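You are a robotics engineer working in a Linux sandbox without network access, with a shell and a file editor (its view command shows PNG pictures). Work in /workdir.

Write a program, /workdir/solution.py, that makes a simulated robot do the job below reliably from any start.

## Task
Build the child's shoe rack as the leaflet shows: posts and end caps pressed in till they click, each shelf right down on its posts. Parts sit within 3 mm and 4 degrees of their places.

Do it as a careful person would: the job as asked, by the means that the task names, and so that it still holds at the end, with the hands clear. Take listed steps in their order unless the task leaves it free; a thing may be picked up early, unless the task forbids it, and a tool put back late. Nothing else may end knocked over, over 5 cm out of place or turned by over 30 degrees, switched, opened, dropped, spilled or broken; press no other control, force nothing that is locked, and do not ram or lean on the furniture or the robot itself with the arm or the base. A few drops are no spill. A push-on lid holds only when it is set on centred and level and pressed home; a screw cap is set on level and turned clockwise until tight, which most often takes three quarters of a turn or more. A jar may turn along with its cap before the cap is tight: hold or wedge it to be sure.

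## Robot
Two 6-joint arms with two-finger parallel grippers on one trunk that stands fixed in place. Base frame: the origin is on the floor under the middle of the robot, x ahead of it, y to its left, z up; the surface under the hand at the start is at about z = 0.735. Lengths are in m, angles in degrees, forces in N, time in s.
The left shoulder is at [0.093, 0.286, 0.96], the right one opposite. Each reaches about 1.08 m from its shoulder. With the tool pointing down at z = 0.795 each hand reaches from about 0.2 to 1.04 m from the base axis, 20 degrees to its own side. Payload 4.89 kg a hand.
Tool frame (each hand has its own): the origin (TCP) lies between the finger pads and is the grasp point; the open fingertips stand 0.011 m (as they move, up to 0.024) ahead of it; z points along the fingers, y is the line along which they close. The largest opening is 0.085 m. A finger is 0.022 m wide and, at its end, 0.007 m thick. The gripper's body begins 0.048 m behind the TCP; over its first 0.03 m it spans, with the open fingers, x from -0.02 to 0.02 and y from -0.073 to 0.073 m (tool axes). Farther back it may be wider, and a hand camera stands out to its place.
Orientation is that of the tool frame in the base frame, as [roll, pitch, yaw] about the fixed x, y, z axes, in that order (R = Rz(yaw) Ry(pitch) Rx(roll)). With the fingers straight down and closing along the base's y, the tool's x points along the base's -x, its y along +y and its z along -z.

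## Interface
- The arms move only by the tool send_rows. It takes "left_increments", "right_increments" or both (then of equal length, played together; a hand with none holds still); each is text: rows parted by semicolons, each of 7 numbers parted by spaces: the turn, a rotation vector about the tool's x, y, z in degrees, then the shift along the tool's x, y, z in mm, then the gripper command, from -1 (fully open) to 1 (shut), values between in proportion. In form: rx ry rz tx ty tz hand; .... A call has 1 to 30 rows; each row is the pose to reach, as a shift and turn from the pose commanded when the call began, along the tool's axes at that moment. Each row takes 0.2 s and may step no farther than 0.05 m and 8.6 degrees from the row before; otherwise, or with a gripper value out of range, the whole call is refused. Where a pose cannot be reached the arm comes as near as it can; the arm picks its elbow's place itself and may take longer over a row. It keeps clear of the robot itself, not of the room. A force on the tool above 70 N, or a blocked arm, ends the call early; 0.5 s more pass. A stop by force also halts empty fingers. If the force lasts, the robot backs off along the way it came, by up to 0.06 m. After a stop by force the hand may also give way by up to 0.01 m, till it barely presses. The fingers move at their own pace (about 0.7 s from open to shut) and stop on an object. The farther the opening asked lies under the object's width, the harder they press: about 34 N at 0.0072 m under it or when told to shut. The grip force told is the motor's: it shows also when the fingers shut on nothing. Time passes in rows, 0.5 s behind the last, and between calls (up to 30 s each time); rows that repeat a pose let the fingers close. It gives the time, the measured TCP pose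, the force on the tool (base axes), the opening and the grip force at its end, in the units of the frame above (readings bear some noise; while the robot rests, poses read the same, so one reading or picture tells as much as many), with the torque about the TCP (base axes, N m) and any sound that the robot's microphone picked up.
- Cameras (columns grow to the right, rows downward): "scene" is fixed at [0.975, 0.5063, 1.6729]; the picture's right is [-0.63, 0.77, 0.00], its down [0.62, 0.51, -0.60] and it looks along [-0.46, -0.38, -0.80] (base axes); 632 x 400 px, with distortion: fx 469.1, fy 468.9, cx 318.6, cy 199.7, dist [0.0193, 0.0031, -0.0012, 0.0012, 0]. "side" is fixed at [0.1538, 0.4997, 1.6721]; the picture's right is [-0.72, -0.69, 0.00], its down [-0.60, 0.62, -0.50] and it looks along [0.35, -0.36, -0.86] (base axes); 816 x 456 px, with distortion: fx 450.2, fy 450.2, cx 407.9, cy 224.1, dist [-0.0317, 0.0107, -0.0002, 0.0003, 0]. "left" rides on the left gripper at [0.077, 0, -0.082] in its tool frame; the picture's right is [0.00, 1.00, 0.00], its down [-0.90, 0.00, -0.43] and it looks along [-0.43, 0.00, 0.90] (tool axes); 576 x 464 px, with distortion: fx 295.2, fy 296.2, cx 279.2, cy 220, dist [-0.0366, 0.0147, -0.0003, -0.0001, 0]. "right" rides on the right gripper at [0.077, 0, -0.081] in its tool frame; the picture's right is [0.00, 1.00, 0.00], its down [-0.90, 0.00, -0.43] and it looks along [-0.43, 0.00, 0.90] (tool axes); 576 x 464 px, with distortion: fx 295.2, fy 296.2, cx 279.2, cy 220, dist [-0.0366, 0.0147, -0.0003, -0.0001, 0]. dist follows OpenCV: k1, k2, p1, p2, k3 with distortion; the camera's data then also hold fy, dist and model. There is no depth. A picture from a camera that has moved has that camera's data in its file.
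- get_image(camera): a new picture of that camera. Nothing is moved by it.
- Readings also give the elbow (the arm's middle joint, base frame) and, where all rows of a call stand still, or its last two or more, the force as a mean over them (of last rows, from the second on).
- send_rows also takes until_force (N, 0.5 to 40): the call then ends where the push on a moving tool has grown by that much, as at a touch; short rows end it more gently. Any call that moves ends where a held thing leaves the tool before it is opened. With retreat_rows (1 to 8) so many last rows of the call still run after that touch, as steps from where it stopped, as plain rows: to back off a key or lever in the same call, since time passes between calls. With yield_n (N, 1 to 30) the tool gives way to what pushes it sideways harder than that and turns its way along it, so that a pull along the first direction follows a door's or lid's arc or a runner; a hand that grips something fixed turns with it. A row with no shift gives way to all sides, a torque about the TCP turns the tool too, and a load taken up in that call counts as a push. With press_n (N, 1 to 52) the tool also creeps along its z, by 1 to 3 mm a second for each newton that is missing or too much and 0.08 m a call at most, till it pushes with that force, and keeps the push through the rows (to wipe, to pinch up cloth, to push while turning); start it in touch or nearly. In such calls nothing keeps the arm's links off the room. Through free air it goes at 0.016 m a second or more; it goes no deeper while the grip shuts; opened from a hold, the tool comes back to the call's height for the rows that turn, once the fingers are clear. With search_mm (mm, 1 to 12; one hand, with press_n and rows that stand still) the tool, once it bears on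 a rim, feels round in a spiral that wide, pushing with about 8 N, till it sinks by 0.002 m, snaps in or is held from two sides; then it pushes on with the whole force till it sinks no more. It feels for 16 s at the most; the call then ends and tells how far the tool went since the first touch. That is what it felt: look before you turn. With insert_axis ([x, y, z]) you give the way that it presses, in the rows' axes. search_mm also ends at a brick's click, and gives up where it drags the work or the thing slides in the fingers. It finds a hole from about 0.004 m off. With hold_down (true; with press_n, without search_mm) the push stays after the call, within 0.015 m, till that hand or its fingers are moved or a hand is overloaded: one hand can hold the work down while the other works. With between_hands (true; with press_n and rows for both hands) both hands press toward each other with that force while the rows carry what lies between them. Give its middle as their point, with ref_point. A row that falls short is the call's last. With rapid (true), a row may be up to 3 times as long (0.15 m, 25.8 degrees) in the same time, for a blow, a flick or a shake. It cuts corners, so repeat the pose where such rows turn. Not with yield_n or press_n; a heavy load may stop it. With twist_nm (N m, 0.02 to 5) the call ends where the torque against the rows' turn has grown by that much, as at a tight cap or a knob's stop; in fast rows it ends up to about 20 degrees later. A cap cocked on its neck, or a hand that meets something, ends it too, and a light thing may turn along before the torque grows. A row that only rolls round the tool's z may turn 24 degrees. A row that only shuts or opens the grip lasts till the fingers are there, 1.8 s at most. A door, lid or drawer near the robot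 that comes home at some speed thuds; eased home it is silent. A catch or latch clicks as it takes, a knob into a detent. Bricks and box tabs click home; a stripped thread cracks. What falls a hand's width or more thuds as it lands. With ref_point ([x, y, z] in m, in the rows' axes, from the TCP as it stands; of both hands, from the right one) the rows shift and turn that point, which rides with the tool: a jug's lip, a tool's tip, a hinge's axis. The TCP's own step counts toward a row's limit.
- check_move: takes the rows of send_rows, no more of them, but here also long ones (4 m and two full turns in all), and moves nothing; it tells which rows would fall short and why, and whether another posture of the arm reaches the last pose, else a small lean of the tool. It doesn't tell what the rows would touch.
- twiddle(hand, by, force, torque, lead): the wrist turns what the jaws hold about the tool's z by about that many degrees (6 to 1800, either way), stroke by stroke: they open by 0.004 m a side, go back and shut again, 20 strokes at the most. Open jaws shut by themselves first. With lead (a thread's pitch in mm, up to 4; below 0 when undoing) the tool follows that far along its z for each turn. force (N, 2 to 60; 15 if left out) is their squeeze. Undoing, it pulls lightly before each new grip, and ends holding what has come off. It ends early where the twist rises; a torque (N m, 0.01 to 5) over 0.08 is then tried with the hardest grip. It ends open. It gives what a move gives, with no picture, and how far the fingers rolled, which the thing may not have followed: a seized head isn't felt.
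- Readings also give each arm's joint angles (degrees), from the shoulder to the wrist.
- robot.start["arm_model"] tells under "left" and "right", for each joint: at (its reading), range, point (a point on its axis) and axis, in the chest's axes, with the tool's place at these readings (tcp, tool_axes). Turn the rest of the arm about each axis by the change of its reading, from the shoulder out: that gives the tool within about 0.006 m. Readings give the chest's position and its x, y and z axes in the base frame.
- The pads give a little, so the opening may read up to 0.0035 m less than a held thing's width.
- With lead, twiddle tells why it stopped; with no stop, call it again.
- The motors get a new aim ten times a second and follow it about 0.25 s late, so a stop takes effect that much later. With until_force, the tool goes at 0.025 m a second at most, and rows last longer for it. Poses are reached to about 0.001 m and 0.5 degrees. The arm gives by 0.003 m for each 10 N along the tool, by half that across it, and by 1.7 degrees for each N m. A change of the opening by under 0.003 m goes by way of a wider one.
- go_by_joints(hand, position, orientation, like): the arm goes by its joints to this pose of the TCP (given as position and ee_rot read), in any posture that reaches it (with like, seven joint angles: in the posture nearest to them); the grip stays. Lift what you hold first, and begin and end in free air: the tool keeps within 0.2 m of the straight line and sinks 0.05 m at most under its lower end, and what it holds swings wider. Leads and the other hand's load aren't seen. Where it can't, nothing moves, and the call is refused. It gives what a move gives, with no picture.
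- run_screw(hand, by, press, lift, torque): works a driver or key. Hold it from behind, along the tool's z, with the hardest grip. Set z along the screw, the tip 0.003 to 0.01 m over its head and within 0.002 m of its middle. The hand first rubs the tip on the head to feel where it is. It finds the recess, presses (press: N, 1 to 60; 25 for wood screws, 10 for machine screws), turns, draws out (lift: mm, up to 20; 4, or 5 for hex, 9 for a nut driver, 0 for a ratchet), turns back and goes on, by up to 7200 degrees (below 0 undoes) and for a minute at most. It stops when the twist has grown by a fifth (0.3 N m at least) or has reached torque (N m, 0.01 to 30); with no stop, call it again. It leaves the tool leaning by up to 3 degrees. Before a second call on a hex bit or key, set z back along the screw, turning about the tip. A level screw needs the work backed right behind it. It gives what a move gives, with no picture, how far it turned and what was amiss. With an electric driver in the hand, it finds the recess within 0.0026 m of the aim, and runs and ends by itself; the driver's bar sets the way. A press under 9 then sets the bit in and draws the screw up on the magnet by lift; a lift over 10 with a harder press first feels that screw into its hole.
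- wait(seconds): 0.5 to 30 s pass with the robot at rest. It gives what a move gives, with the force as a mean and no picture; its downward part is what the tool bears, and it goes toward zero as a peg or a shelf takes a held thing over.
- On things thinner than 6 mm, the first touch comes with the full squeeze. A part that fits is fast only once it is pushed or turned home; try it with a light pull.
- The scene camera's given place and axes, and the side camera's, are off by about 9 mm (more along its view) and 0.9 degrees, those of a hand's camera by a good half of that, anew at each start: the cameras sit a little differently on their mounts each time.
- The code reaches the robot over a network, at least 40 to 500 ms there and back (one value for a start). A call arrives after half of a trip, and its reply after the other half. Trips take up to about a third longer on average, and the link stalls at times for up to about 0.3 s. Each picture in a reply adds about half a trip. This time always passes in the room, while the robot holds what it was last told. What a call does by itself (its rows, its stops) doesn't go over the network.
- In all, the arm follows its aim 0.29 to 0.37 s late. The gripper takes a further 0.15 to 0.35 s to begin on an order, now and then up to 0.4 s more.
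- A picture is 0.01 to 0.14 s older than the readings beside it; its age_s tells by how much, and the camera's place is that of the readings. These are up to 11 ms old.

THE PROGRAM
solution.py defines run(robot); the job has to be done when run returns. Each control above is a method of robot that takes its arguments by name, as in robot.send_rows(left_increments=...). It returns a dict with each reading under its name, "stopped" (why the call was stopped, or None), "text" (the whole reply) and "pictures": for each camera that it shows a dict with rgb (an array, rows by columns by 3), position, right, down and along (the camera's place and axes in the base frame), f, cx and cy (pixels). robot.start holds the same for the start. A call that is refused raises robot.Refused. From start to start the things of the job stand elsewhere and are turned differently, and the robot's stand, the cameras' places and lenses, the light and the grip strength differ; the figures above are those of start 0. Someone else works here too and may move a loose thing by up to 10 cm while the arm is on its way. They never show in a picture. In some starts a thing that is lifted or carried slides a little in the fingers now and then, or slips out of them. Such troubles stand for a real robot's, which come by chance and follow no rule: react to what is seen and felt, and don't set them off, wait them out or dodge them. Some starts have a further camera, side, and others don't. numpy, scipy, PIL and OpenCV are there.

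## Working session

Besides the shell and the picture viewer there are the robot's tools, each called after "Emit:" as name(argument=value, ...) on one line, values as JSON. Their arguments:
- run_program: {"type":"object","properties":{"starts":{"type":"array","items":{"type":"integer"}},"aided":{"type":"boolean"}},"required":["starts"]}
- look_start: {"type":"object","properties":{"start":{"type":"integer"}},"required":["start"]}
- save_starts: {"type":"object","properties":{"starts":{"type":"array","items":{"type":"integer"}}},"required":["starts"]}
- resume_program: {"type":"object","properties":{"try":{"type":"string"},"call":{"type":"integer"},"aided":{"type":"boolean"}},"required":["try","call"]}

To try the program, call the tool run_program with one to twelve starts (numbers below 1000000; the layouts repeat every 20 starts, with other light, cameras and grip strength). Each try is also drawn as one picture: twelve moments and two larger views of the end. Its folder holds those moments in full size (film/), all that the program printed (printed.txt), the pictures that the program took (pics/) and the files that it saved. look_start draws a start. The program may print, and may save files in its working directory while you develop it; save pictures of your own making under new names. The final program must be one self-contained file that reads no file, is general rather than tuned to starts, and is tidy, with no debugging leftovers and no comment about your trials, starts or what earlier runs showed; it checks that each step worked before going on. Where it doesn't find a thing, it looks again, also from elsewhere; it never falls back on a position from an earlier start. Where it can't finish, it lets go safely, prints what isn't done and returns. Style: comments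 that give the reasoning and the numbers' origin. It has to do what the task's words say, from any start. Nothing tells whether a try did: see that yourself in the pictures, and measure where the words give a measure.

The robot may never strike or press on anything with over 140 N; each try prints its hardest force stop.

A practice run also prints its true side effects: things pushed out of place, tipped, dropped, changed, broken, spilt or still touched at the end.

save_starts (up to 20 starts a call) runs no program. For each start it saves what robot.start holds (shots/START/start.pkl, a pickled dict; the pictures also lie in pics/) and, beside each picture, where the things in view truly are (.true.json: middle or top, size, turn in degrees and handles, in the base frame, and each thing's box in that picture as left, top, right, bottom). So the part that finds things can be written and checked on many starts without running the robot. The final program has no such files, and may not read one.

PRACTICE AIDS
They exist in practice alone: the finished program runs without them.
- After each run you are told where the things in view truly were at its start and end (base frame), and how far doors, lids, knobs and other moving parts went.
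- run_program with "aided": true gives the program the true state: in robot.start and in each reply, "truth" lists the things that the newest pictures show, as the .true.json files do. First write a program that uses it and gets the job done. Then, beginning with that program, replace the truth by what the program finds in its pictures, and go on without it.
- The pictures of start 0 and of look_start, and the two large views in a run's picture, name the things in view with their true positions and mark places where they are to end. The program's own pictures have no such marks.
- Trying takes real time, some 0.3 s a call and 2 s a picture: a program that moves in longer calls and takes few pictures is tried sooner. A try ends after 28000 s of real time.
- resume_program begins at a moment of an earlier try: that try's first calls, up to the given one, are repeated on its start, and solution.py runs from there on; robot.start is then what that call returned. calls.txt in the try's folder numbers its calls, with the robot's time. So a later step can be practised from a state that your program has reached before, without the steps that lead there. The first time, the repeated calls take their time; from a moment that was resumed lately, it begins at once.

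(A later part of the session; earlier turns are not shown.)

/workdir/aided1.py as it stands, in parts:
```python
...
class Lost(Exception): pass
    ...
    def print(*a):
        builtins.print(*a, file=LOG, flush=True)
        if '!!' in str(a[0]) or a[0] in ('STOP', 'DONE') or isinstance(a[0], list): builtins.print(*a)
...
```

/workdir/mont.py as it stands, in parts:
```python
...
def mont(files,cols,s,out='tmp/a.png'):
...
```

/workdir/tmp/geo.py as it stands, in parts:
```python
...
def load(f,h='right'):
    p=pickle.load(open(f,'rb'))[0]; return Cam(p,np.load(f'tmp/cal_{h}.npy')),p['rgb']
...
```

```bash
cd /workdir && ls && cat lib0.py && cat aided1.py
```

```text
aided1.py
ba0.py
lib0.py
mont.py
pics
runs
shots
solution.py
start0
tmp
import numpy as np, math, pickle, cv2
from scipy.spatial.transform import Rotation as Rot

def pose(r, h):
    return np.array(r[h+'_position']), Rot.from_euler('xyz', r[h+'_ee_rot'], degrees=True).as_matrix()

def down(yaw=0.0, pitch=0.0, roll=0.0):
    return (Rot.from_euler('z', yaw, degrees=True) * Rot.from_euler('y', pitch, degrees=True)* Rot.from_euler('x', roll, degrees=True)).as_matrix() @ np.diag([-1., 1., -1.])

class A:
    def __init__(s, robot):
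        s.r = robot; s.last = robot.start
        s.cmd = {h: pose(robot.start, h) for h in ('left', 'right')}
        s.g = {'left': -1, 'right': -1}
        s.n = 0
    def move(s, h, p, R=None, g=None, step=0.04, hold=0, **kw):
        p0, R0 = s.cmd[h]
        p = np.array(p, float)
        if R is None: R = R0
        if g is not None: s.g[h] = g
        d = R0.T @ (np.array(p) - p0) * 1000
        rv = Rot.from_matrix(R0.T @ R).as_rotvec(degrees=True)
        n = max(1, int(math.ceil(max(np.linalg.norm(d)/1000/step, np.linalg.norm(rv)/8))))
        if n > 28:
            s.move(h, (p0+p)/2, R0 @ Rot.from_rotvec(rv/2, degrees=True).as_matrix(), g, step)
            return s.move(h, p, R, g, step, hold, **kw)
        ks = [k/n for k in range(1, n+1)] + [1]*hold
        rows = '; '.join(' '.join('%.3f' % v for v in [*(rv*k), *(d*k), s.g[h]]) for k in ks)
        s.last = s.r.send_rows(**{h+'_increments': rows}, **kw)
        s.cmd[h] = (p, R)
        s.show(h, kw)
        pm, Rm = pose(s.last, h)
        if s.last['stopped'] or kw or np.linalg.norm(pm-p) > 0.002:
            s.cmd[h] = (pm, R)
        return s.last
    def exact(s, h, p, R=None, g=None, tol=0.0007, **kw):
        p = np.array(p, float)
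        s.move(h, p, R, g, **kw)
        for k in range(3):
            e = p - pose(s.last, h)[0]
            if np.linalg.norm(e[:2]) < tol and abs(e[2]) < 0.002: break
            s.move(h, s.cmd[h][0] + e*(1 if k == 0 else .7))
        s.cmd[h] = (p, s.cmd[h][1])
    def grip(s, h, w):
        return s.move(h, s.cmd[h][0], g=1-2*w/0.085)
    def show(s, h, kw=''):
        p, R = s.cmd[h]
        pm, Rm = pose(s.last, h)
        extra = {k: v for k, v in s.last.items() if k not in s.r.start and k not in ('truth',) and 'allow' not in k}
        print('%.1f' % s.last['time_s'], h[0], pm, 'F', s.last[h+'_force'], 'T', s.last[h+'_wrist_torque'], 'open', s.last[h+'_opening'], s.last[h+'_grasp_force'], (s.last['stopped'] or '')[:16], kw or '', s.last.get('heard', ''), s.last.get(h+'_mean force', ''))
    def pic(s, cam, name):
        r = s.r.get_image(camera=cam)
        p = r['pictures'][cam]
        pickle.dump((p, r.get('truth'), {k: v for k, v in s.last.items() if k not in ('pictures', 'truth')}), open(name+'.pkl', 'wb'))
        cv2.imwrite(name+'.png', p['rgb'][:, :, ::-1])
        return r
import numpy as np, math, pickle, cv2
from scipy.spatial.transform import Rotation as Rot
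def pose(r, h):
    return np.array(r[h+'_position']), Rot.from_euler('xyz', r[h+'_ee_rot'], degrees=True).as_matrix()
def down(yaw=0.0, pitch=0.0):
    return (Rot.from_euler('z', yaw, degrees=True) * Rot.from_euler('y', pitch, degrees=True)).as_matrix() @ np.diag([-1., 1., -1.])
Z = np.array([0, 0, 1.])
class Stop(Exception): pass
class Lost(Exception): pass
def run(robot):
    import builtins
    LOG = open('log.txt', 'w')
    def print(*a):
        builtins.print(*a, file=LOG, flush=True)
        if '!!' in str(a[0]) or a[0] in ('STOP', 'DONE') or isinstance(a[0], list): builtins.print(*a)
    S = dict(last=robot.start, n=0); G = {'left': -1, 'right': -1}
    P = lambda h: pose(S['last'], h)[0]
    def move(h, p, R=None, w=None, step=0.04, **kw):
        p0, R0 = pose(S['last'], h); p = np.array(p, float)
        if R is None: R = R0
        if w is not None: G[h] = 1-2*w/0.085
        d = R0.T @ (p-p0)*1000; rv = Rot.from_matrix(R0.T @ R).as_rotvec(degrees=True)
        n = min(30, max(1, int(math.ceil(max(np.linalg.norm(d)/1000/step, np.linalg.norm(rv)/8)))))
        r = S['last'] = robot.send_rows(**{h+'_increments': '; '.join(' '.join('%.3f' % v for v in [*(rv*k/n), *(d*k/n), G[h]]) for k in range(1, n+1))}, **kw)
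        if r['stopped'] or r.get('heard'): print('   %.1f' % r['time_s'], h, P(h), r[h+'_force'], r[h+'_opening'], (r['stopped'] or '')[:110 if not kw else 14], r.get('heard'))
        return r
    def exact(h, p, R, w=None):
        move(h, p, R, w)
        for k in range(4):
            e = p - P(h)
            if np.linalg.norm(e[:2]) < 0.0007 and abs(e[2]) < 0.002: break
            move(h, p, R)
    def pic(h, name):
        r = robot.get_image(camera=h); S['n'] += 1
        pickle.dump((r['pictures'][h], r['truth'], {k: v for k, v in S['last'].items() if k not in ('pictures', 'truth', 'arm_model')}), open('%03d_%s_%s.pkl' % (S['n'], h, name), 'wb'))
        for t in r['truth']:
            if 'shelf' in t['name']: K[t['name'].split()[0]] = t
        return r['truth']
    def near(T, name, p):
        L = [t for t in T if name in t['name']]
        return min(L, key=lambda t: np.linalg.norm(np.array(t['centre'])-p)) if L else None
    T0 = robot.start['truth']; K = {t['name'].split()[0]: t for t in T0 if 'shelf' in t['name']}
    def yaw(t): return (t['yaw']+180) % 180 - 90
    def sock(sx, sy, lev):
        t = K['blue']; return np.array([*t['centre'][:2], 0.779+0.144*lev]) + Rot.from_euler('z', yaw(t), degrees=True).apply([0.096*sx, 0.121*sy, 0])
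    B = np.array(K['blue']['centre'])*[1, 1, 0]
    def away(h):
        move(h, [*P(h)[:2], max(1.15, P(h)[2])]); move(h, B + [-0.1, 0.35 if h == 'left' else -0.38, 1.18], down(), w=0.085)
    def inhand(h, name, tag, ref):
        t = near(pic(h, tag), name, P(h) + ref)
        if t is None: print('  !! out of view', tag); raise Lost()
        d = np.array(t['centre']) - P(h)
        bad = np.linalg.norm(d-ref) > (0.004 if 'grip' in tag else 0.0025) or t['tilt'] > 2.5
        if bad: print('  !! %.1f' % S['last']['time_s'], tag, 'moved in hand', np.round((d-ref)*1000, 1), 'tilt', t['tilt'], 'yaw', t['yaw'], 'open', S['last'][h+'_opening'])
        if S['last'][h+'_opening'] < 0.01: raise Lost()
        return d
    def approach(h, name, c, dz, R, w):
        for k in range(3):
            Rr = R(c)
            move(h, [*c['centre'][:2], max(P(h)[2], 0.95)], Rr, w); move(h, np.array(c['centre']) + Z*(dz+0.05), Rr)
            t = near(pic(h, name.split()[0]+'_over'), name, np.array(c['centre']))
            if np.linalg.norm(np.array(t['centre'])-c['centre']) < 0.003: break
            print('  !! moved', name, c['centre'], c['yaw'], '->', t['centre'], t['yaw'], t['tilt']); c = t
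            move(h, P(h)+Z*0.1)
        exact(h, np.array(t['centre']) + Z*(dz+0.04), Rr); move(h, np.array(t['centre']) + Z*dz, Rr, step=0.02)
        move(h, P(h), w=0)
        return inhand(h, name, name.split()[0]+'_grip', np.array(t['centre'])-P(h)), Rr
    def peg(h, name, c, sx, sy, lev, dz, half, R, w, zc):
        ref, R = approach(h, name, c, dz, lambda c: R, w); n = name.split()[0]
        move(h, [*P(h)[:2], zc-ref[2]], R, step=0.03); ref = inhand(h, name, n+'_up', ref)
        s = sock(sx, sy, lev)
        move(h, np.array([s[0]+0.02, s[1], zc])-ref, R, step=0.03); ref = inhand(h, name, n+'_hover', ref)
        s = sock(sx, sy, lev)
        exact(h, s + Z*(half+0.005) - ref, R); ref = inhand(h, name, n+'_aim', ref)
        seat = P(h) - Z*0.021; snap = False
        for k in range(3):
            r = move(h, [*P(h)[:2], seat[2]-0.012], R, step=0.003, until_force=12+3*k)
            snap = 'snap' in (r.get('heard') or '')
            if snap: break
        if not snap and P(h)[2] > seat[2]+0.005: pic(h, n+'_fail'); raise Stop('no snap')
        r = move(h, P(h), w=w); move(h, P(h)+Z*0.05)
        if not snap: print('  !! late snap', n, r.get('heard'))
    def shelf(h, name, lev):
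        ref, R = approach(h, name, K[name], 0.012, lambda c: down(yaw(c)), 0.029)
        z = 0.761+0.144*lev
        move(h, [*P(h)[:2], z+0.06-ref[2]], R, step=0.02); ref = inhand(h, name, name+'_up', ref)
        R = down(yaw(K['blue'])); b = np.array([*K['blue']['centre'][:2], z])
        move(h, b+Z*0.06-ref, R, step=0.03); ref = inhand(h, name, name+'_hover', ref)
        exact(h, b+Z*0.022-ref, R); ref = inhand(h, name, name+'_aim', ref)
        move(h, P(h)-Z*0.04, R, step=0.005, until_force=10); move(h, P(h), w=0.029); move(h, P(h)+Z*0.16)
        t = near(pic(h, name+'_set'), name, b); print(name, t['centre'], t['tilt'])
        if abs(t['centre'][2]-z) > 0.002: raise Stop('not seated')
    def retry(f):
        def g(h, name, *a):
            for k in range(3):
                try: return f(h, name, *a)
                except Lost:
                    p = P(h); S['last'] = robot.wait(seconds=2)
                    move(h, [*P(h)[:2], max(P(h)[2]+.02, 1.15)], w=0.085); move(h, [*(p[:2]*.7+B[:2]*.3), 1.2], down(0, 20)); T = pic(h, 'after')
                    print('  !! lost at', p, [(t['name'], t['centre'], t['yaw'], t['tilt']) for t in T if t['tilt'] > 2 or name == t['name'] and 'shelf' in name])
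                    if name in K and K[name]['tilt'] < 2 and K[name]['centre'][2] < .765: continue
                    if name == 'end cap': return
                    raise Stop('lost')
        return g
    peg = retry(peg); shelf = retry(shelf)
    posts = sorted([t for t in T0 if 'steel' in t['name']], key=lambda t: t['centre'][1])
    caps = sorted([t for t in T0 if 'cap' in t['name']], key=lambda t: t['centre'][1])
    try:
        away('left')
        for h in ('right', 'left'):
            sg = 1 if h == 'left' else -1
            move(h, [*P(h)[:2], 1.15]); move(h, B+[0, 0, 1.2], down(0, 20)); pic(h, 'survey')
            for (dx, z, yw, pt) in [(0, 0.98, 0, 20), (0, 0.96, 70*sg, 10), (0, 0.96, -60*sg, 10), (-0.04, 0.93, 0, 0)]:
                move(h, B+[dx, 0, z], down(yw, pt)); pic(h, 'cal')
            away(h)
        if len(posts) < 8 or len(caps) < 4: raise Stop('truth incomplete')
        for lev, plan in enumerate([[('right', 3, 1, -1), ('right', 2, -1, -1), ('left', 4, 1, 1), ('left', 5, -1, 1)], [('left', 6, 1, 1), ('left', 7, -1, 1), ('right', 1, 1, -1), ('right', 0, -1, -1)]]):
            for k, (h, i, sx, sy) in enumerate(plan):
                print('post', lev, k)
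                if lev: move(h, [*P(h)[:2], 1.1])
                peg(h, 'steel post', posts[i], sx, sy, lev, 0.055, 0.07, down(), 0.036, 0.779+0.144*lev+0.095)
                if k == 1: away(h)
            print('shelf', lev)
            move(h, [*P(h)[:2], 1.0+0.144*lev])
            shelf(h, ['yellow', 'red'][lev], lev+1)
        for k, (h, i, sx, sy) in enumerate([('right', 0, 1, -1), ('right', 1, -1, -1), ('left', 3, 1, 1), ('left', 2, -1, 1)]):
            print('cap', k); move(h, [*P(h)[:2], 1.16])
            peg(h, 'end cap', caps[i], sx, sy, 2, 0.029, 0.0155, down(0, -15), 0.042, 1.067+0.05)
            if k in (1, 3): away(h)
        print('DONE')
    except Stop as e:
        print('STOP', e); move(h, P(h)+Z*0.05); move(h, [*P(h)[:2], 1.2]); move(h, B+[-0.05, 0, 1.25], down(0, 20)); T = pic(h, 'after')
        print([(t['name'], t['centre'], t['yaw'], t['tilt']) for t in T if t['tilt'] > 0])
```

```bash
cd /workdir && cat ba0.py && cat mont.py && cat tmp/geo.py && ls runs | head -50 && ls runs/012_start16 | head -80
```

```text
import numpy as np, pickle, cv2, sys
from scipy.spatial.transform import Rotation as Rot
from scipy.optimize import least_squares
from scipy.ndimage import map_coordinates, gaussian_filter
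class Cam:
    def __init__(s,p,corr=np.zeros(6)):
        s.p=p
        R=np.array([p['right'],p['down'],p['along']]).T
        u,_,vt=np.linalg.svd(R); s.R0=u@vt; s.t0=np.array(p['position']); s.set(corr)
    def set(s,c):
        s.R=s.R0@Rot.from_rotvec(c[3:6]).as_matrix(); s.t=s.t0+s.R0@c[:3]
    def proj(s,X):
        q=(X-s.t)@s.R; x=q[...,0]/q[...,2]; y=q[...,1]/q[...,2]
        k1,k2,p1,p2,k3=s.p['dist']; r2=x*x+y*y; d=1+r2*(k1+r2*(k2+r2*k3))
        return np.stack([s.p['f']*(x*d+2*p1*x*y+p2*(r2+2*x*x))+s.p['cx'], s.p['fy']*(y*d+p1*(r2+2*y*y)+2*p2*x*y)+s.p['cy']],-1)
th=np.linspace(0,2*np.pi,32,endpoint=False); U=np.stack([np.cos(th),np.sin(th),0*th],1)
def edges(cam,g,c,r,w):
    P=cam.proj(c+r*U); T=np.roll(P,-1,0)-np.roll(P,1,0); N=np.stack([T[:,1],-T[:,0]],1); N/=np.linalg.norm(N,axis=1)[:,None]
    N*=np.sign(np.sum(N*(P-P.mean(0))))
    s=np.arange(-w,w+.01,.25); Q=P[:,None]+N[:,None]*s[None,:,None]
    v=map_coordinates(g,[Q[...,1],Q[...,0]],order=1); d=np.gradient(v,axis=1)*4
    k=d.argmax(1); ok=(k>0)&(k<len(s)-1)
    wgt=np.maximum(d-0.5*d.max(1,keepdims=True),0)*(abs(s[None]-s[k][:,None])<=1.5)
    o=(wgt*s).sum(1)/(wgt.sum(1)+1e-9)
    return P+N*o[:,None],N,ok,d.max(1)
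def coarse(cam,g,c,r,w=22):
    P=cam.proj(c+(r-.0012)*U); Q=cam.proj(c+(r+.0018)*U)
    d=np.mgrid[-w:w+1,-w:w+1].reshape(2,-1).T
    f=lambda A: map_coordinates(g,[A[None,:,1]+d[:,1:],A[None,:,0]+d[:,:1]],order=1)
    sc=np.sort(f(Q)-f(P),axis=1)[:,:24].mean(1)
    return d[sc.argmax()],sc.max()
if __name__=='__main__':
  d='runs/003_start0/'
  cen={'b':(.602,.092),'y':(.497,.395),'r':(.497,-.211)}
  L=[(k,sx,sy) for k in cen for sx in(-1,1) for sy in(-1,1)]
  for h in('right','left'):
    V=[]
    for k in range(11):
        p=pickle.load(open(d+f'{h}{k:02d}.pkl','rb'))[0]
        V.append((Cam(p),gaussian_filter(np.log(p['rgb'].max(2)+8.),.6)))
    def lm(x,j):
        k,sx,sy=L[j]; i='byr'.index(k); o=x[10+3*i:13+3*i]
        v=np.array([sx*x[6],sy*x[7]]); v=v+o[2]*np.array([-v[1],v[0]])
        return np.array([*(cen[k]+o[:2]+v),x[9]])
    x=np.r_[np.zeros(6),.095,.12,.0102,.777,np.zeros(9)]
    obs=[]
    for i,(cam,g) in enumerate(V):
        for j in range(12):
            c=lm(x,j); u=cam.proj(c); v=cam.t-c
            if 25<u[0]<550 and 25<u[1]<440 and v[2]/np.linalg.norm(v)>.72:
                dd,sc=coarse(cam,g,c,.0102)
                if sc>.15: obs.append((i,j,u+dd,sc))
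    def res(y):
        for cam,g in V: cam.set(y)
        return np.concatenate([V[i][0].proj(lm(np.r_[y,x[6:]],j))-u for i,j,u,sc in obs])
    s=least_squares(res,x[:6],loss='cauchy',x_scale=.001); x[:6]=s.x
    r=np.linalg.norm(res(s.x).reshape(-1,2),axis=1); print(len(obs),np.round(r,1))
    obs=[o for o,e in zip(obs,r) if e<3]
    for w in(3,2,2):
        for cam,g in V: cam.set(x)
        E=[edges(*V[i],lm(x,j),x[8],w) for i,j,u,sc in obs]
        def res2(x):
            for cam,g in V: cam.set(x)
            return np.concatenate([(np.sum((V[o[0]][0].proj(lm(x,o[1])+x[8]*U)-e[0])*e[1],1))*e[2] for o,e in zip(obs,E)])
        s=least_squares(res2,x,loss='cauchy',f_scale=.4,x_scale=.001); x=s.x
    r=res2(x).reshape(len(obs),-1)
    print(h,'cam',np.round(x[:3]*1e3,2),np.round(np.degrees(x[3:6]),2),'geom',np.round(x[6:10]*1e3,2),'off',np.round(x[10:]*1e3,1),'rms',np.median(abs(r))*1.48)
    for o,e,rr in zip(obs,E,r):
        sh=np.linalg.lstsq(e[1],rr,rcond=None)[0]; print((o[0],L[o[1]][0],*np.round(sh,1).tolist()),end=' ')
    print(); np.save(f'tmp/cal_{h}.npy',x[:6])
import sys,cv2,numpy as np
def mont(files,cols,s,out='tmp/a.png'):
    ims=[]
    for f in files:
        im=cv2.imread(f) if isinstance(f,str) else f
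        im=cv2.resize(im,None,fx=s,fy=s,interpolation=cv2.INTER_AREA if s<1 else cv2.INTER_CUBIC)
        if isinstance(f,str): cv2.putText(im,f.split('/')[-1][:-4],(3,12),0,.45,(0,255,255))
        ims.append(im)
    H=max(i.shape[0] for i in ims); W=max(i.shape[1] for i in ims)
    ims=[cv2.copyMakeBorder(i,0,H-i.shape[0],0,W-i.shape[1],0) for i in ims]
    while len(ims)%cols: ims.append(ims[0]*0)
    cv2.imwrite(out,np.vstack([np.hstack(ims[i:i+cols]) for i in range(0,len(ims),cols)]))
if __name__=='__main__':
    mont(sys.argv[3:],int(sys.argv[1]),float(sys.argv[2]))
import sys; sys.path.insert(0,'/workdir')
from ba0 import *
def load(f,h='right'):
    p=pickle.load(open(f,'rb'))[0]; return Cam(p,np.load(f'tmp/cal_{h}.npy')),p['rgb']
def rect(cam,im,o,ax,ay,n=(300,260),s=3):
    gy,gx=np.mgrid[0:n[1]*s,0:n[0]*s]
    X=np.array(o)+(gx[...,None]/s-n[0]/2)*np.array(ax)*1e-3+(gy[...,None]/s-n[1]/2)*np.array(ay)*1e-3
    u=cam.proj(X).astype(np.float32)
    r=cv2.remap(im[:,:,::-1].copy(),u[...,0],u[...,1],cv2.INTER_CUBIC)
    for k in range(-n[0]//2//10*10,n[0]//2+1,10):
        x=int((k+n[0]/2)*s); cv2.line(r,(x,0),(x,10),(255,255,255),1)
        if k%20==0: cv2.putText(r,str(k),(x-8,22),0,.35,(255,255,255))
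    for k in range(-n[1]//2//10*10,n[1]//2+1,10):
        y=int((k+n[1]/2)*s); cv2.line(r,(0,y),(10,y),(255,255,255),1); cv2.putText(r,str(k),(12,y+4),0,.35,(255,255,255))
    return r
if __name__=='__main__':
    # slat edges by colour in several views -> triangulate
    rows=[]
    for f in ['runs/003_start0/right04.pkl','runs/003_start0/right05.pkl','runs/003_start0/right06.pkl','runs/002_start0/sock1.pkl','runs/003_start0/right09.pkl','runs/003_start0/right10.pkl']:
        cam,im=load(f)
        y=np.arange(-.135,.135,.0001); x0=0.53 if cam.t[0]<0.55 else .66
        X=np.stack([y*0+x0,y+.0926,y*0+.770],1); u=cam.proj(X)
        v=map_coordinates(gaussian_filter(im[...,2].astype(float),.6),[u[:,1],u[:,0]],order=1)
        d=np.gradient(gaussian_filter(v,3))*10
        from scipy.signal import find_peaks
        print(np.round(cam.t-[0,.0926,0],3),'up',np.round(y[find_peaks(d,height=15)[0]]*1e3,1),'dn',np.round(y[find_peaks(-d,height=15)[0]]*1e3,1))
    cam,im=load('runs/002_start0/cap1.pkl')
    a=rect(cam,im,[.602-.096-.002,.0926,.761],[0,1,0],[0,0,1],(280,60),5)
    cam,im=load('runs/002_start0/post2.pkl')
    b=rect(cam,im,[.497+.096-.002,-.2104,.761],[0,1,0],[0,0,1],(280,60),5)
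    cam,im=load('runs/002_start0/sock1.pkl')
    c=rect(cam,im,[.602-.096,.0926,.773],[0,1,0],[1,0,0],(280,60),5)
    cv2.imwrite('tmp/a.png',np.vstack([a,b,c]))
002_start0
003_start0
004_start0
005_start0
006_start1
006_start2
006_start3
006_start4
006_start5
006_start6
007_start4
008_start6
009_start2
010_start4
011_start2
012_start10
012_start11
012_start12
012_start13
012_start14
012_start15
012_start16
012_start17
012_start3
012_start7
012_start8
012_start9
001_right_survey.pkl
002_right_cal.pkl
003_right_cal.pkl
004_right_cal.pkl
005_right_cal.pkl
006_left_survey.pkl
007_left_cal.pkl
008_left_cal.pkl
009_left_cal.pkl
010_left_cal.pkl
011_right_steel_over.pkl
012_right_steel_grip.pkl
013_right_steel_up.pkl
014_right_steel_hover.pkl
015_right_steel_aim.pkl
016_right_steel_over.pkl
017_right_steel_grip.pkl
018_right_steel_up.pkl
019_right_steel_hover.pkl
020_right_steel_aim.pkl
021_left_steel_over.pkl
022_left_steel_grip.pkl
023_left_steel_up.pkl
024_left_steel_hover.pkl
025_left_steel_aim.pkl
026_left_steel_over.pkl
027_left_steel_grip.pkl
028_left_steel_up.pkl
029_left_steel_hover.pkl
030_left_steel_aim.pkl
031_left_yellow_over.pkl
032_left_yellow_grip.pkl
033_left_yellow_up.pkl
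034_left_yellow_hover.pkl
035_left_yellow_aim.pkl
036_left_yellow_set.pkl
037_left_steel_over.pkl
038_left_steel_grip.pkl
039_left_steel_up.pkl
040_left_steel_hover.pkl
041_left_steel_aim.pkl
042_left_steel_over.pkl
043_left_steel_grip.pkl
044_left_steel_up.pkl
045_left_steel_hover.pkl
046_left_steel_aim.pkl
047_right_steel_over.pkl
048_right_steel_grip.pkl
049_right_steel_up.pkl
050_right_steel_hover.pkl
051_right_steel_aim.pkl
052_right_steel_fail.pkl
053_right_after.pkl
calls.txt
film
film.png
log.txt
pics
printed.txt
solution.py
```

View /workdir/start0/pics/000_scene.png

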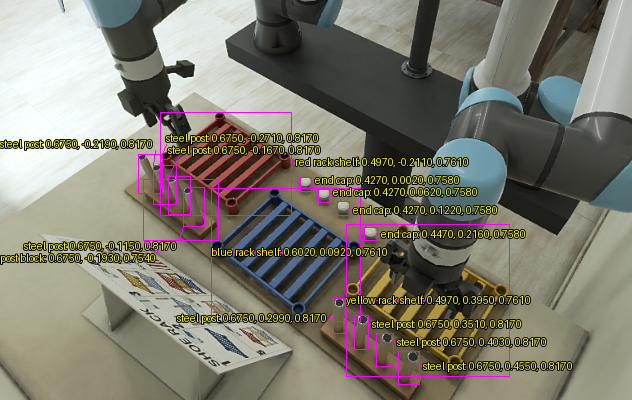

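```bash
cd /workdir && cat runs/012_start16/log.txt | tail -20; cat > tmp/show.py <<'E'
import sys,pickle,cv2,glob
sys.path.insert(0,'/workdir')
from mont import mont
def lab(f):
    im=pickle.load(open(f,'rb'))[0]['rgb'][:,:,::-1].copy(); cv2.putText(im,f.split('/')[-2][4:]+' '+f.split('/')[-1][:-4],(3,16),0,.55,(0,255,255),1); return im
if __name__=='__main__':
    mont([lab(f) for f in sys.argv[3:]],int(sys.argv[1]),float(sys.argv[2]))
E
python3 tmp/show.py 3 0.9 runs/012_start16/{001,047,049,050,051,052}*.pkl
python3 - <<'E'
import pickle,glob
for f in sorted(glob.glob('/workdir/runs/012_start16/05[012]*.pkl')):
    p,T,r=pickle.load(open(f,'rb'))
    print(r['right_position'],r['right_ee_rot'])
    for t in T:
        if t['centre'][2]>.9 or 'blue' in t['name']: print('  ',t['name'],t['centre'],t['yaw'],t['tilt'])
E
```

```text
post 0 1
   91.6 right [ 0.4059 -0.1293  0.8895] [-0.8, 1.1, 0.8] 0.0189 stopped in row snap
post 0 2
   118.2 left [0.5965 0.1135 0.8893] [-0.9, 0.2, 1.3] 0.0191 stopped in row snap
post 0 3
   139.6 left [0.4056 0.1123 0.889 ] [-1.1, 0.2, -0.1] 0.0185 stopped in row snap
shelf 0
   164.2 left [ 0.5021 -0.0079  0.9188] [-2.4, -0.1, 1.2] 0.018 stopped in row None
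yellow [0.502, -0.008, 0.905] 0
post 1 0
   191.4 left [0.5982 0.1134 1.0318] [-0.5, 0.2, 1.0] 0.019 stopped in row snap
post 1 1
   215.7 left [0.4045 0.1125 1.0324] [-0.3, 0.7, 0.3] 0.019 stopped in row snap
post 1 2
  !! 234.9 steel_up moved in hand [ 0.5  0.5 -3.1] tilt 0 yaw -89.0 open 0.0186
   242.4 right [ 0.597  -0.1291  1.0523] [1.0, 0.0, 2.2] 0.0186 stopped in row None
   244.1 right [ 0.5975 -0.1291  1.0522] [0.0, 0.8, 1.2] 0.0186 stopped in row None
   245.8 right [ 0.5975 -0.1288  1.0521] [1.5, -0.5, 1.1] 0.0186 stopped in row None
STOP no snap
[('steel post', [0.43, -0.005, 1.195], -89.0, 23)]
[0.6167, -0.129, 1.0778] [180.0, 0.1, -179.9]
   blue rack shelf [0.502, -0.008, 0.761] -90.0 0
   yellow rack shelf [0.502, -0.008, 0.905] -90.0 0
   steel post [0.405, 0.112, 0.977] -90.0 0
   steel post [0.597, 0.114, 0.977] -78.0 0
   steel post [0.617, -0.129, 1.018] -89.0 0
[0.5972, -0.1293, 1.0574] [179.7, -0.3, -179.9]
   blue rack shelf [0.502, -0.008, 0.761] -90.0 0
   yellow rack shelf [0.502, -0.008, 0.905] -90.0 0
   steel post [0.405, 0.112, 0.977] -90.0 0
   steel post [0.597, 0.114, 0.977] -78.0 0
   steel post [0.596, -0.129, 0.998] -89.0 1
[0.5975, -0.1288, 1.0521] [179.9, 0.3, 179.9]
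   blue rack shelf [0.502, -0.008, 0.761] -90.0 0
   yellow rack shelf [0.502, -0.008, 0.905] -90.0 0
   steel post [0.405, 0.113, 0.977] -90.0 0
   steel post [0.597, 0.113, 0.977] -78.0 0
   steel post [0.596, -0.128, 0.993] -89.0 3
```

View /workdir/tmp/a.png

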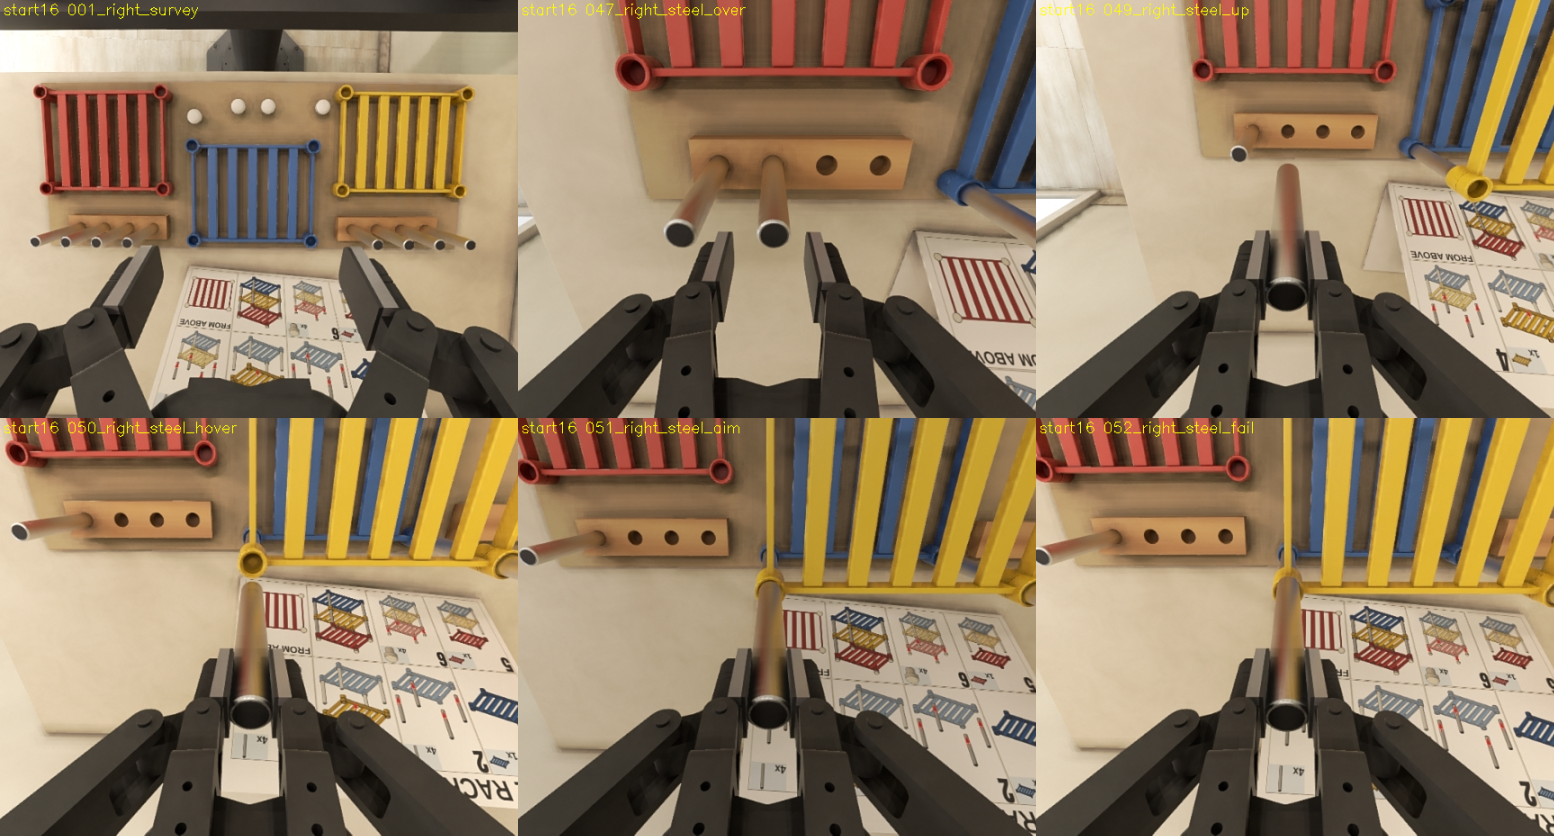

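```bash
cd /workdir; ls runs/012_start13 | grep -E "yellow|end" | head -20; python3 tmp/show.py 4 0.8 runs/012_start13/*yellow_{over,grip,hover,aim}.pkl $(ls runs/012_start13/*end_{over,grip,hover,aim}.pkl | sort | head -4); python3 - <<'E'
import pickle,pprint
s=pickle.load(open('/workdir/shots/0/start.pkl','rb'))
print(list(s.keys())); pprint.pprint(s['arm_model']['right'],width=160,compact=True)
p=s['pictures']['right']; print({k:v for k,v in p.items() if k!='rgb'})
E
```

```text
031_left_yellow_over.pkl
032_left_yellow_grip.pkl
033_left_yellow_up.pkl
034_left_yellow_hover.pkl
035_left_yellow_aim.pkl
036_left_yellow_set.pkl
063_right_end_over.pkl
064_right_end_grip.pkl
065_right_end_up.pkl
066_right_end_hover.pkl
067_right_end_aim.pkl
068_right_end_over.pkl
069_right_end_grip.pkl
070_right_end_up.pkl
071_right_end_hover.pkl
072_right_end_aim.pkl
073_left_end_over.pkl
074_left_end_grip.pkl
075_left_end_up.pkl
076_left_end_hover.pkl
['stopped', 'text', 'time_s', 'left_position', 'left_ee_rot', 'left_force', 'left_wrist_torque', 'left_opening', 'left_grasp_force', 'left_joint angles', 'left_elbow', 'right_position', 'right_ee_rot', 'right_force', 'right_wrist_torque', 'right_opening', 'right_grasp_force', 'right_joint angles', 'right_elbow', 'chest position', 'chest axes', 'pictures', 'arm_model']
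{'at': [12.4, 21.47, 0.0, 81.11, 102.58, 90.0, 12.4],
 'axis': [[0.0, 0.0, 1.0], [-0.2148, 0.9767, 0.0], [0.0, 0.0, 0.0], [-0.2148, 0.9767, 0.0], [0.2148, -0.9767, 0.0], [-0.9767, -0.2148, 0.0],
          [-0.0001, 0.0, -1.0]],
 'point': [[0.06, -0.42, 0.0], [0.0304, -0.2852, 0.0], [0.0304, -0.2852, 0.0], [0.2105, -0.3797, 0.3955], [0.5841, -0.2976, 0.3101], [0.5568, -0.1735, 0.3101],
           [0.6545, -0.152, 0.2101]],
 'range': [[-170.0, 170.0], [-95.0, 112.0], [0.0, 0.0], [2.0, 164.0], [-66.0, 273.0], [-170.0, 170.0], [-175.0, 175.0]],
 'slides': [False, False, False, False, False, False, False],
 'tcp': [0.6545, -0.152, 0.068],
 'tool_axes': [[-1.0, -0.0001, 0.0001], [-0.0001, 1.0, 0.0], [-0.0001, 0.0, -1.0]]}
{'position': array([ 0.5779, -0.1512,  1.1088]), 'right': array([-8.e-04,  1.e+00, -9.e-04]), 'down': array([0.9033, 0.001 , 0.4291]), 'along': array([ 4.291e-01, -5.000e-04, -9.033e-01]), 'f': 295.2, 'cx': 279.2, 'cy': 220.0, 'fy': 296.2, 'dist': array([-0.0366,  0.0147, -0.0003, -0.0001,  0.    ]), 'model': 'radial', 'age_s': 0.047}
```

View /workdir/tmp/a.png

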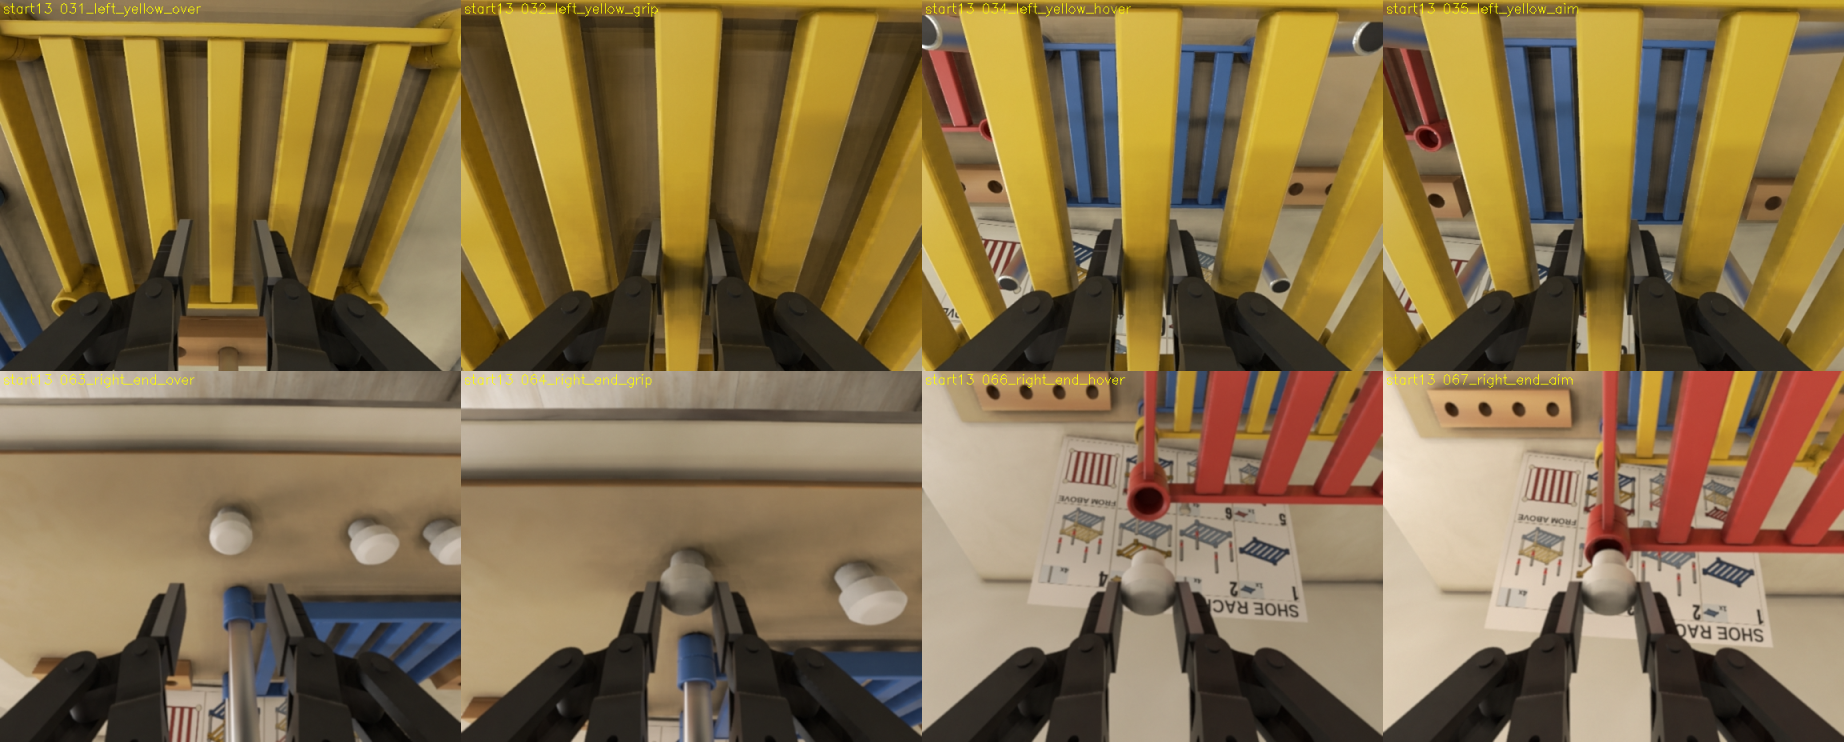

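```bash
cd /workdir && ls runs/012_start7/*after* runs/012_start11/*after* runs/006*/*after* runs/005_start0/*.pkl; python3 tmp/show.py 3 1 runs/012_start7/*after*.pkl runs/012_start11/*after*.pkl $(ls -t runs/005_start0/*.pkl | head -2)
```

```text
runs/005_start0/c0a.pkl
runs/005_start0/c0b.pkl
runs/005_start0/c0c.pkl
runs/005_start0/c0d.pkl
runs/005_start0/c1a.pkl
runs/005_start0/c1b.pkl
runs/005_start0/c1c.pkl
runs/005_start0/c1d.pkl
runs/005_start0/c2a.pkl
runs/005_start0/c2b.pkl
runs/005_start0/c2c.pkl
runs/005_start0/c2d.pkl
runs/005_start0/c3a.pkl
runs/005_start0/c3b.pkl
runs/005_start0/c3c.pkl
runs/005_start0/c3d.pkl
runs/005_start0/p0c.pkl
runs/005_start0/p1c.pkl
runs/005_start0/p2c.pkl
runs/005_start0/p3c.pkl
runs/005_start0/p4c.pkl
runs/005_start0/p5c.pkl
runs/005_start0/p6c.pkl
runs/005_start0/p7c.pkl
runs/005_start0/s1a.pkl
runs/005_start0/s1b.pkl
runs/005_start0/s1c.pkl
runs/005_start0/s1d.pkl
runs/005_start0/s1e.pkl
runs/005_start0/s1f.pkl
runs/005_start0/s2a.pkl
runs/005_start0/s2b.pkl
runs/005_start0/s2c.pkl
runs/005_start0/s2d.pkl
runs/005_start0/s2e.pkl
runs/005_start0/s2f.pkl
runs/006_start1/079_left_after.pkl
runs/006_start2/084_left_after.pkl
runs/006_start3/060_right_after.pkl
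runs/006_start4/069_right_after.pkl
runs/006_start6/084_left_after.pkl
runs/012_start11/046_left_after.pkl
runs/012_start11/047_left_after.pkl
runs/012_start7/034_left_after.pkl
runs/012_start7/050_left_after.pkl
runs/012_start7/051_left_after.pkl
```

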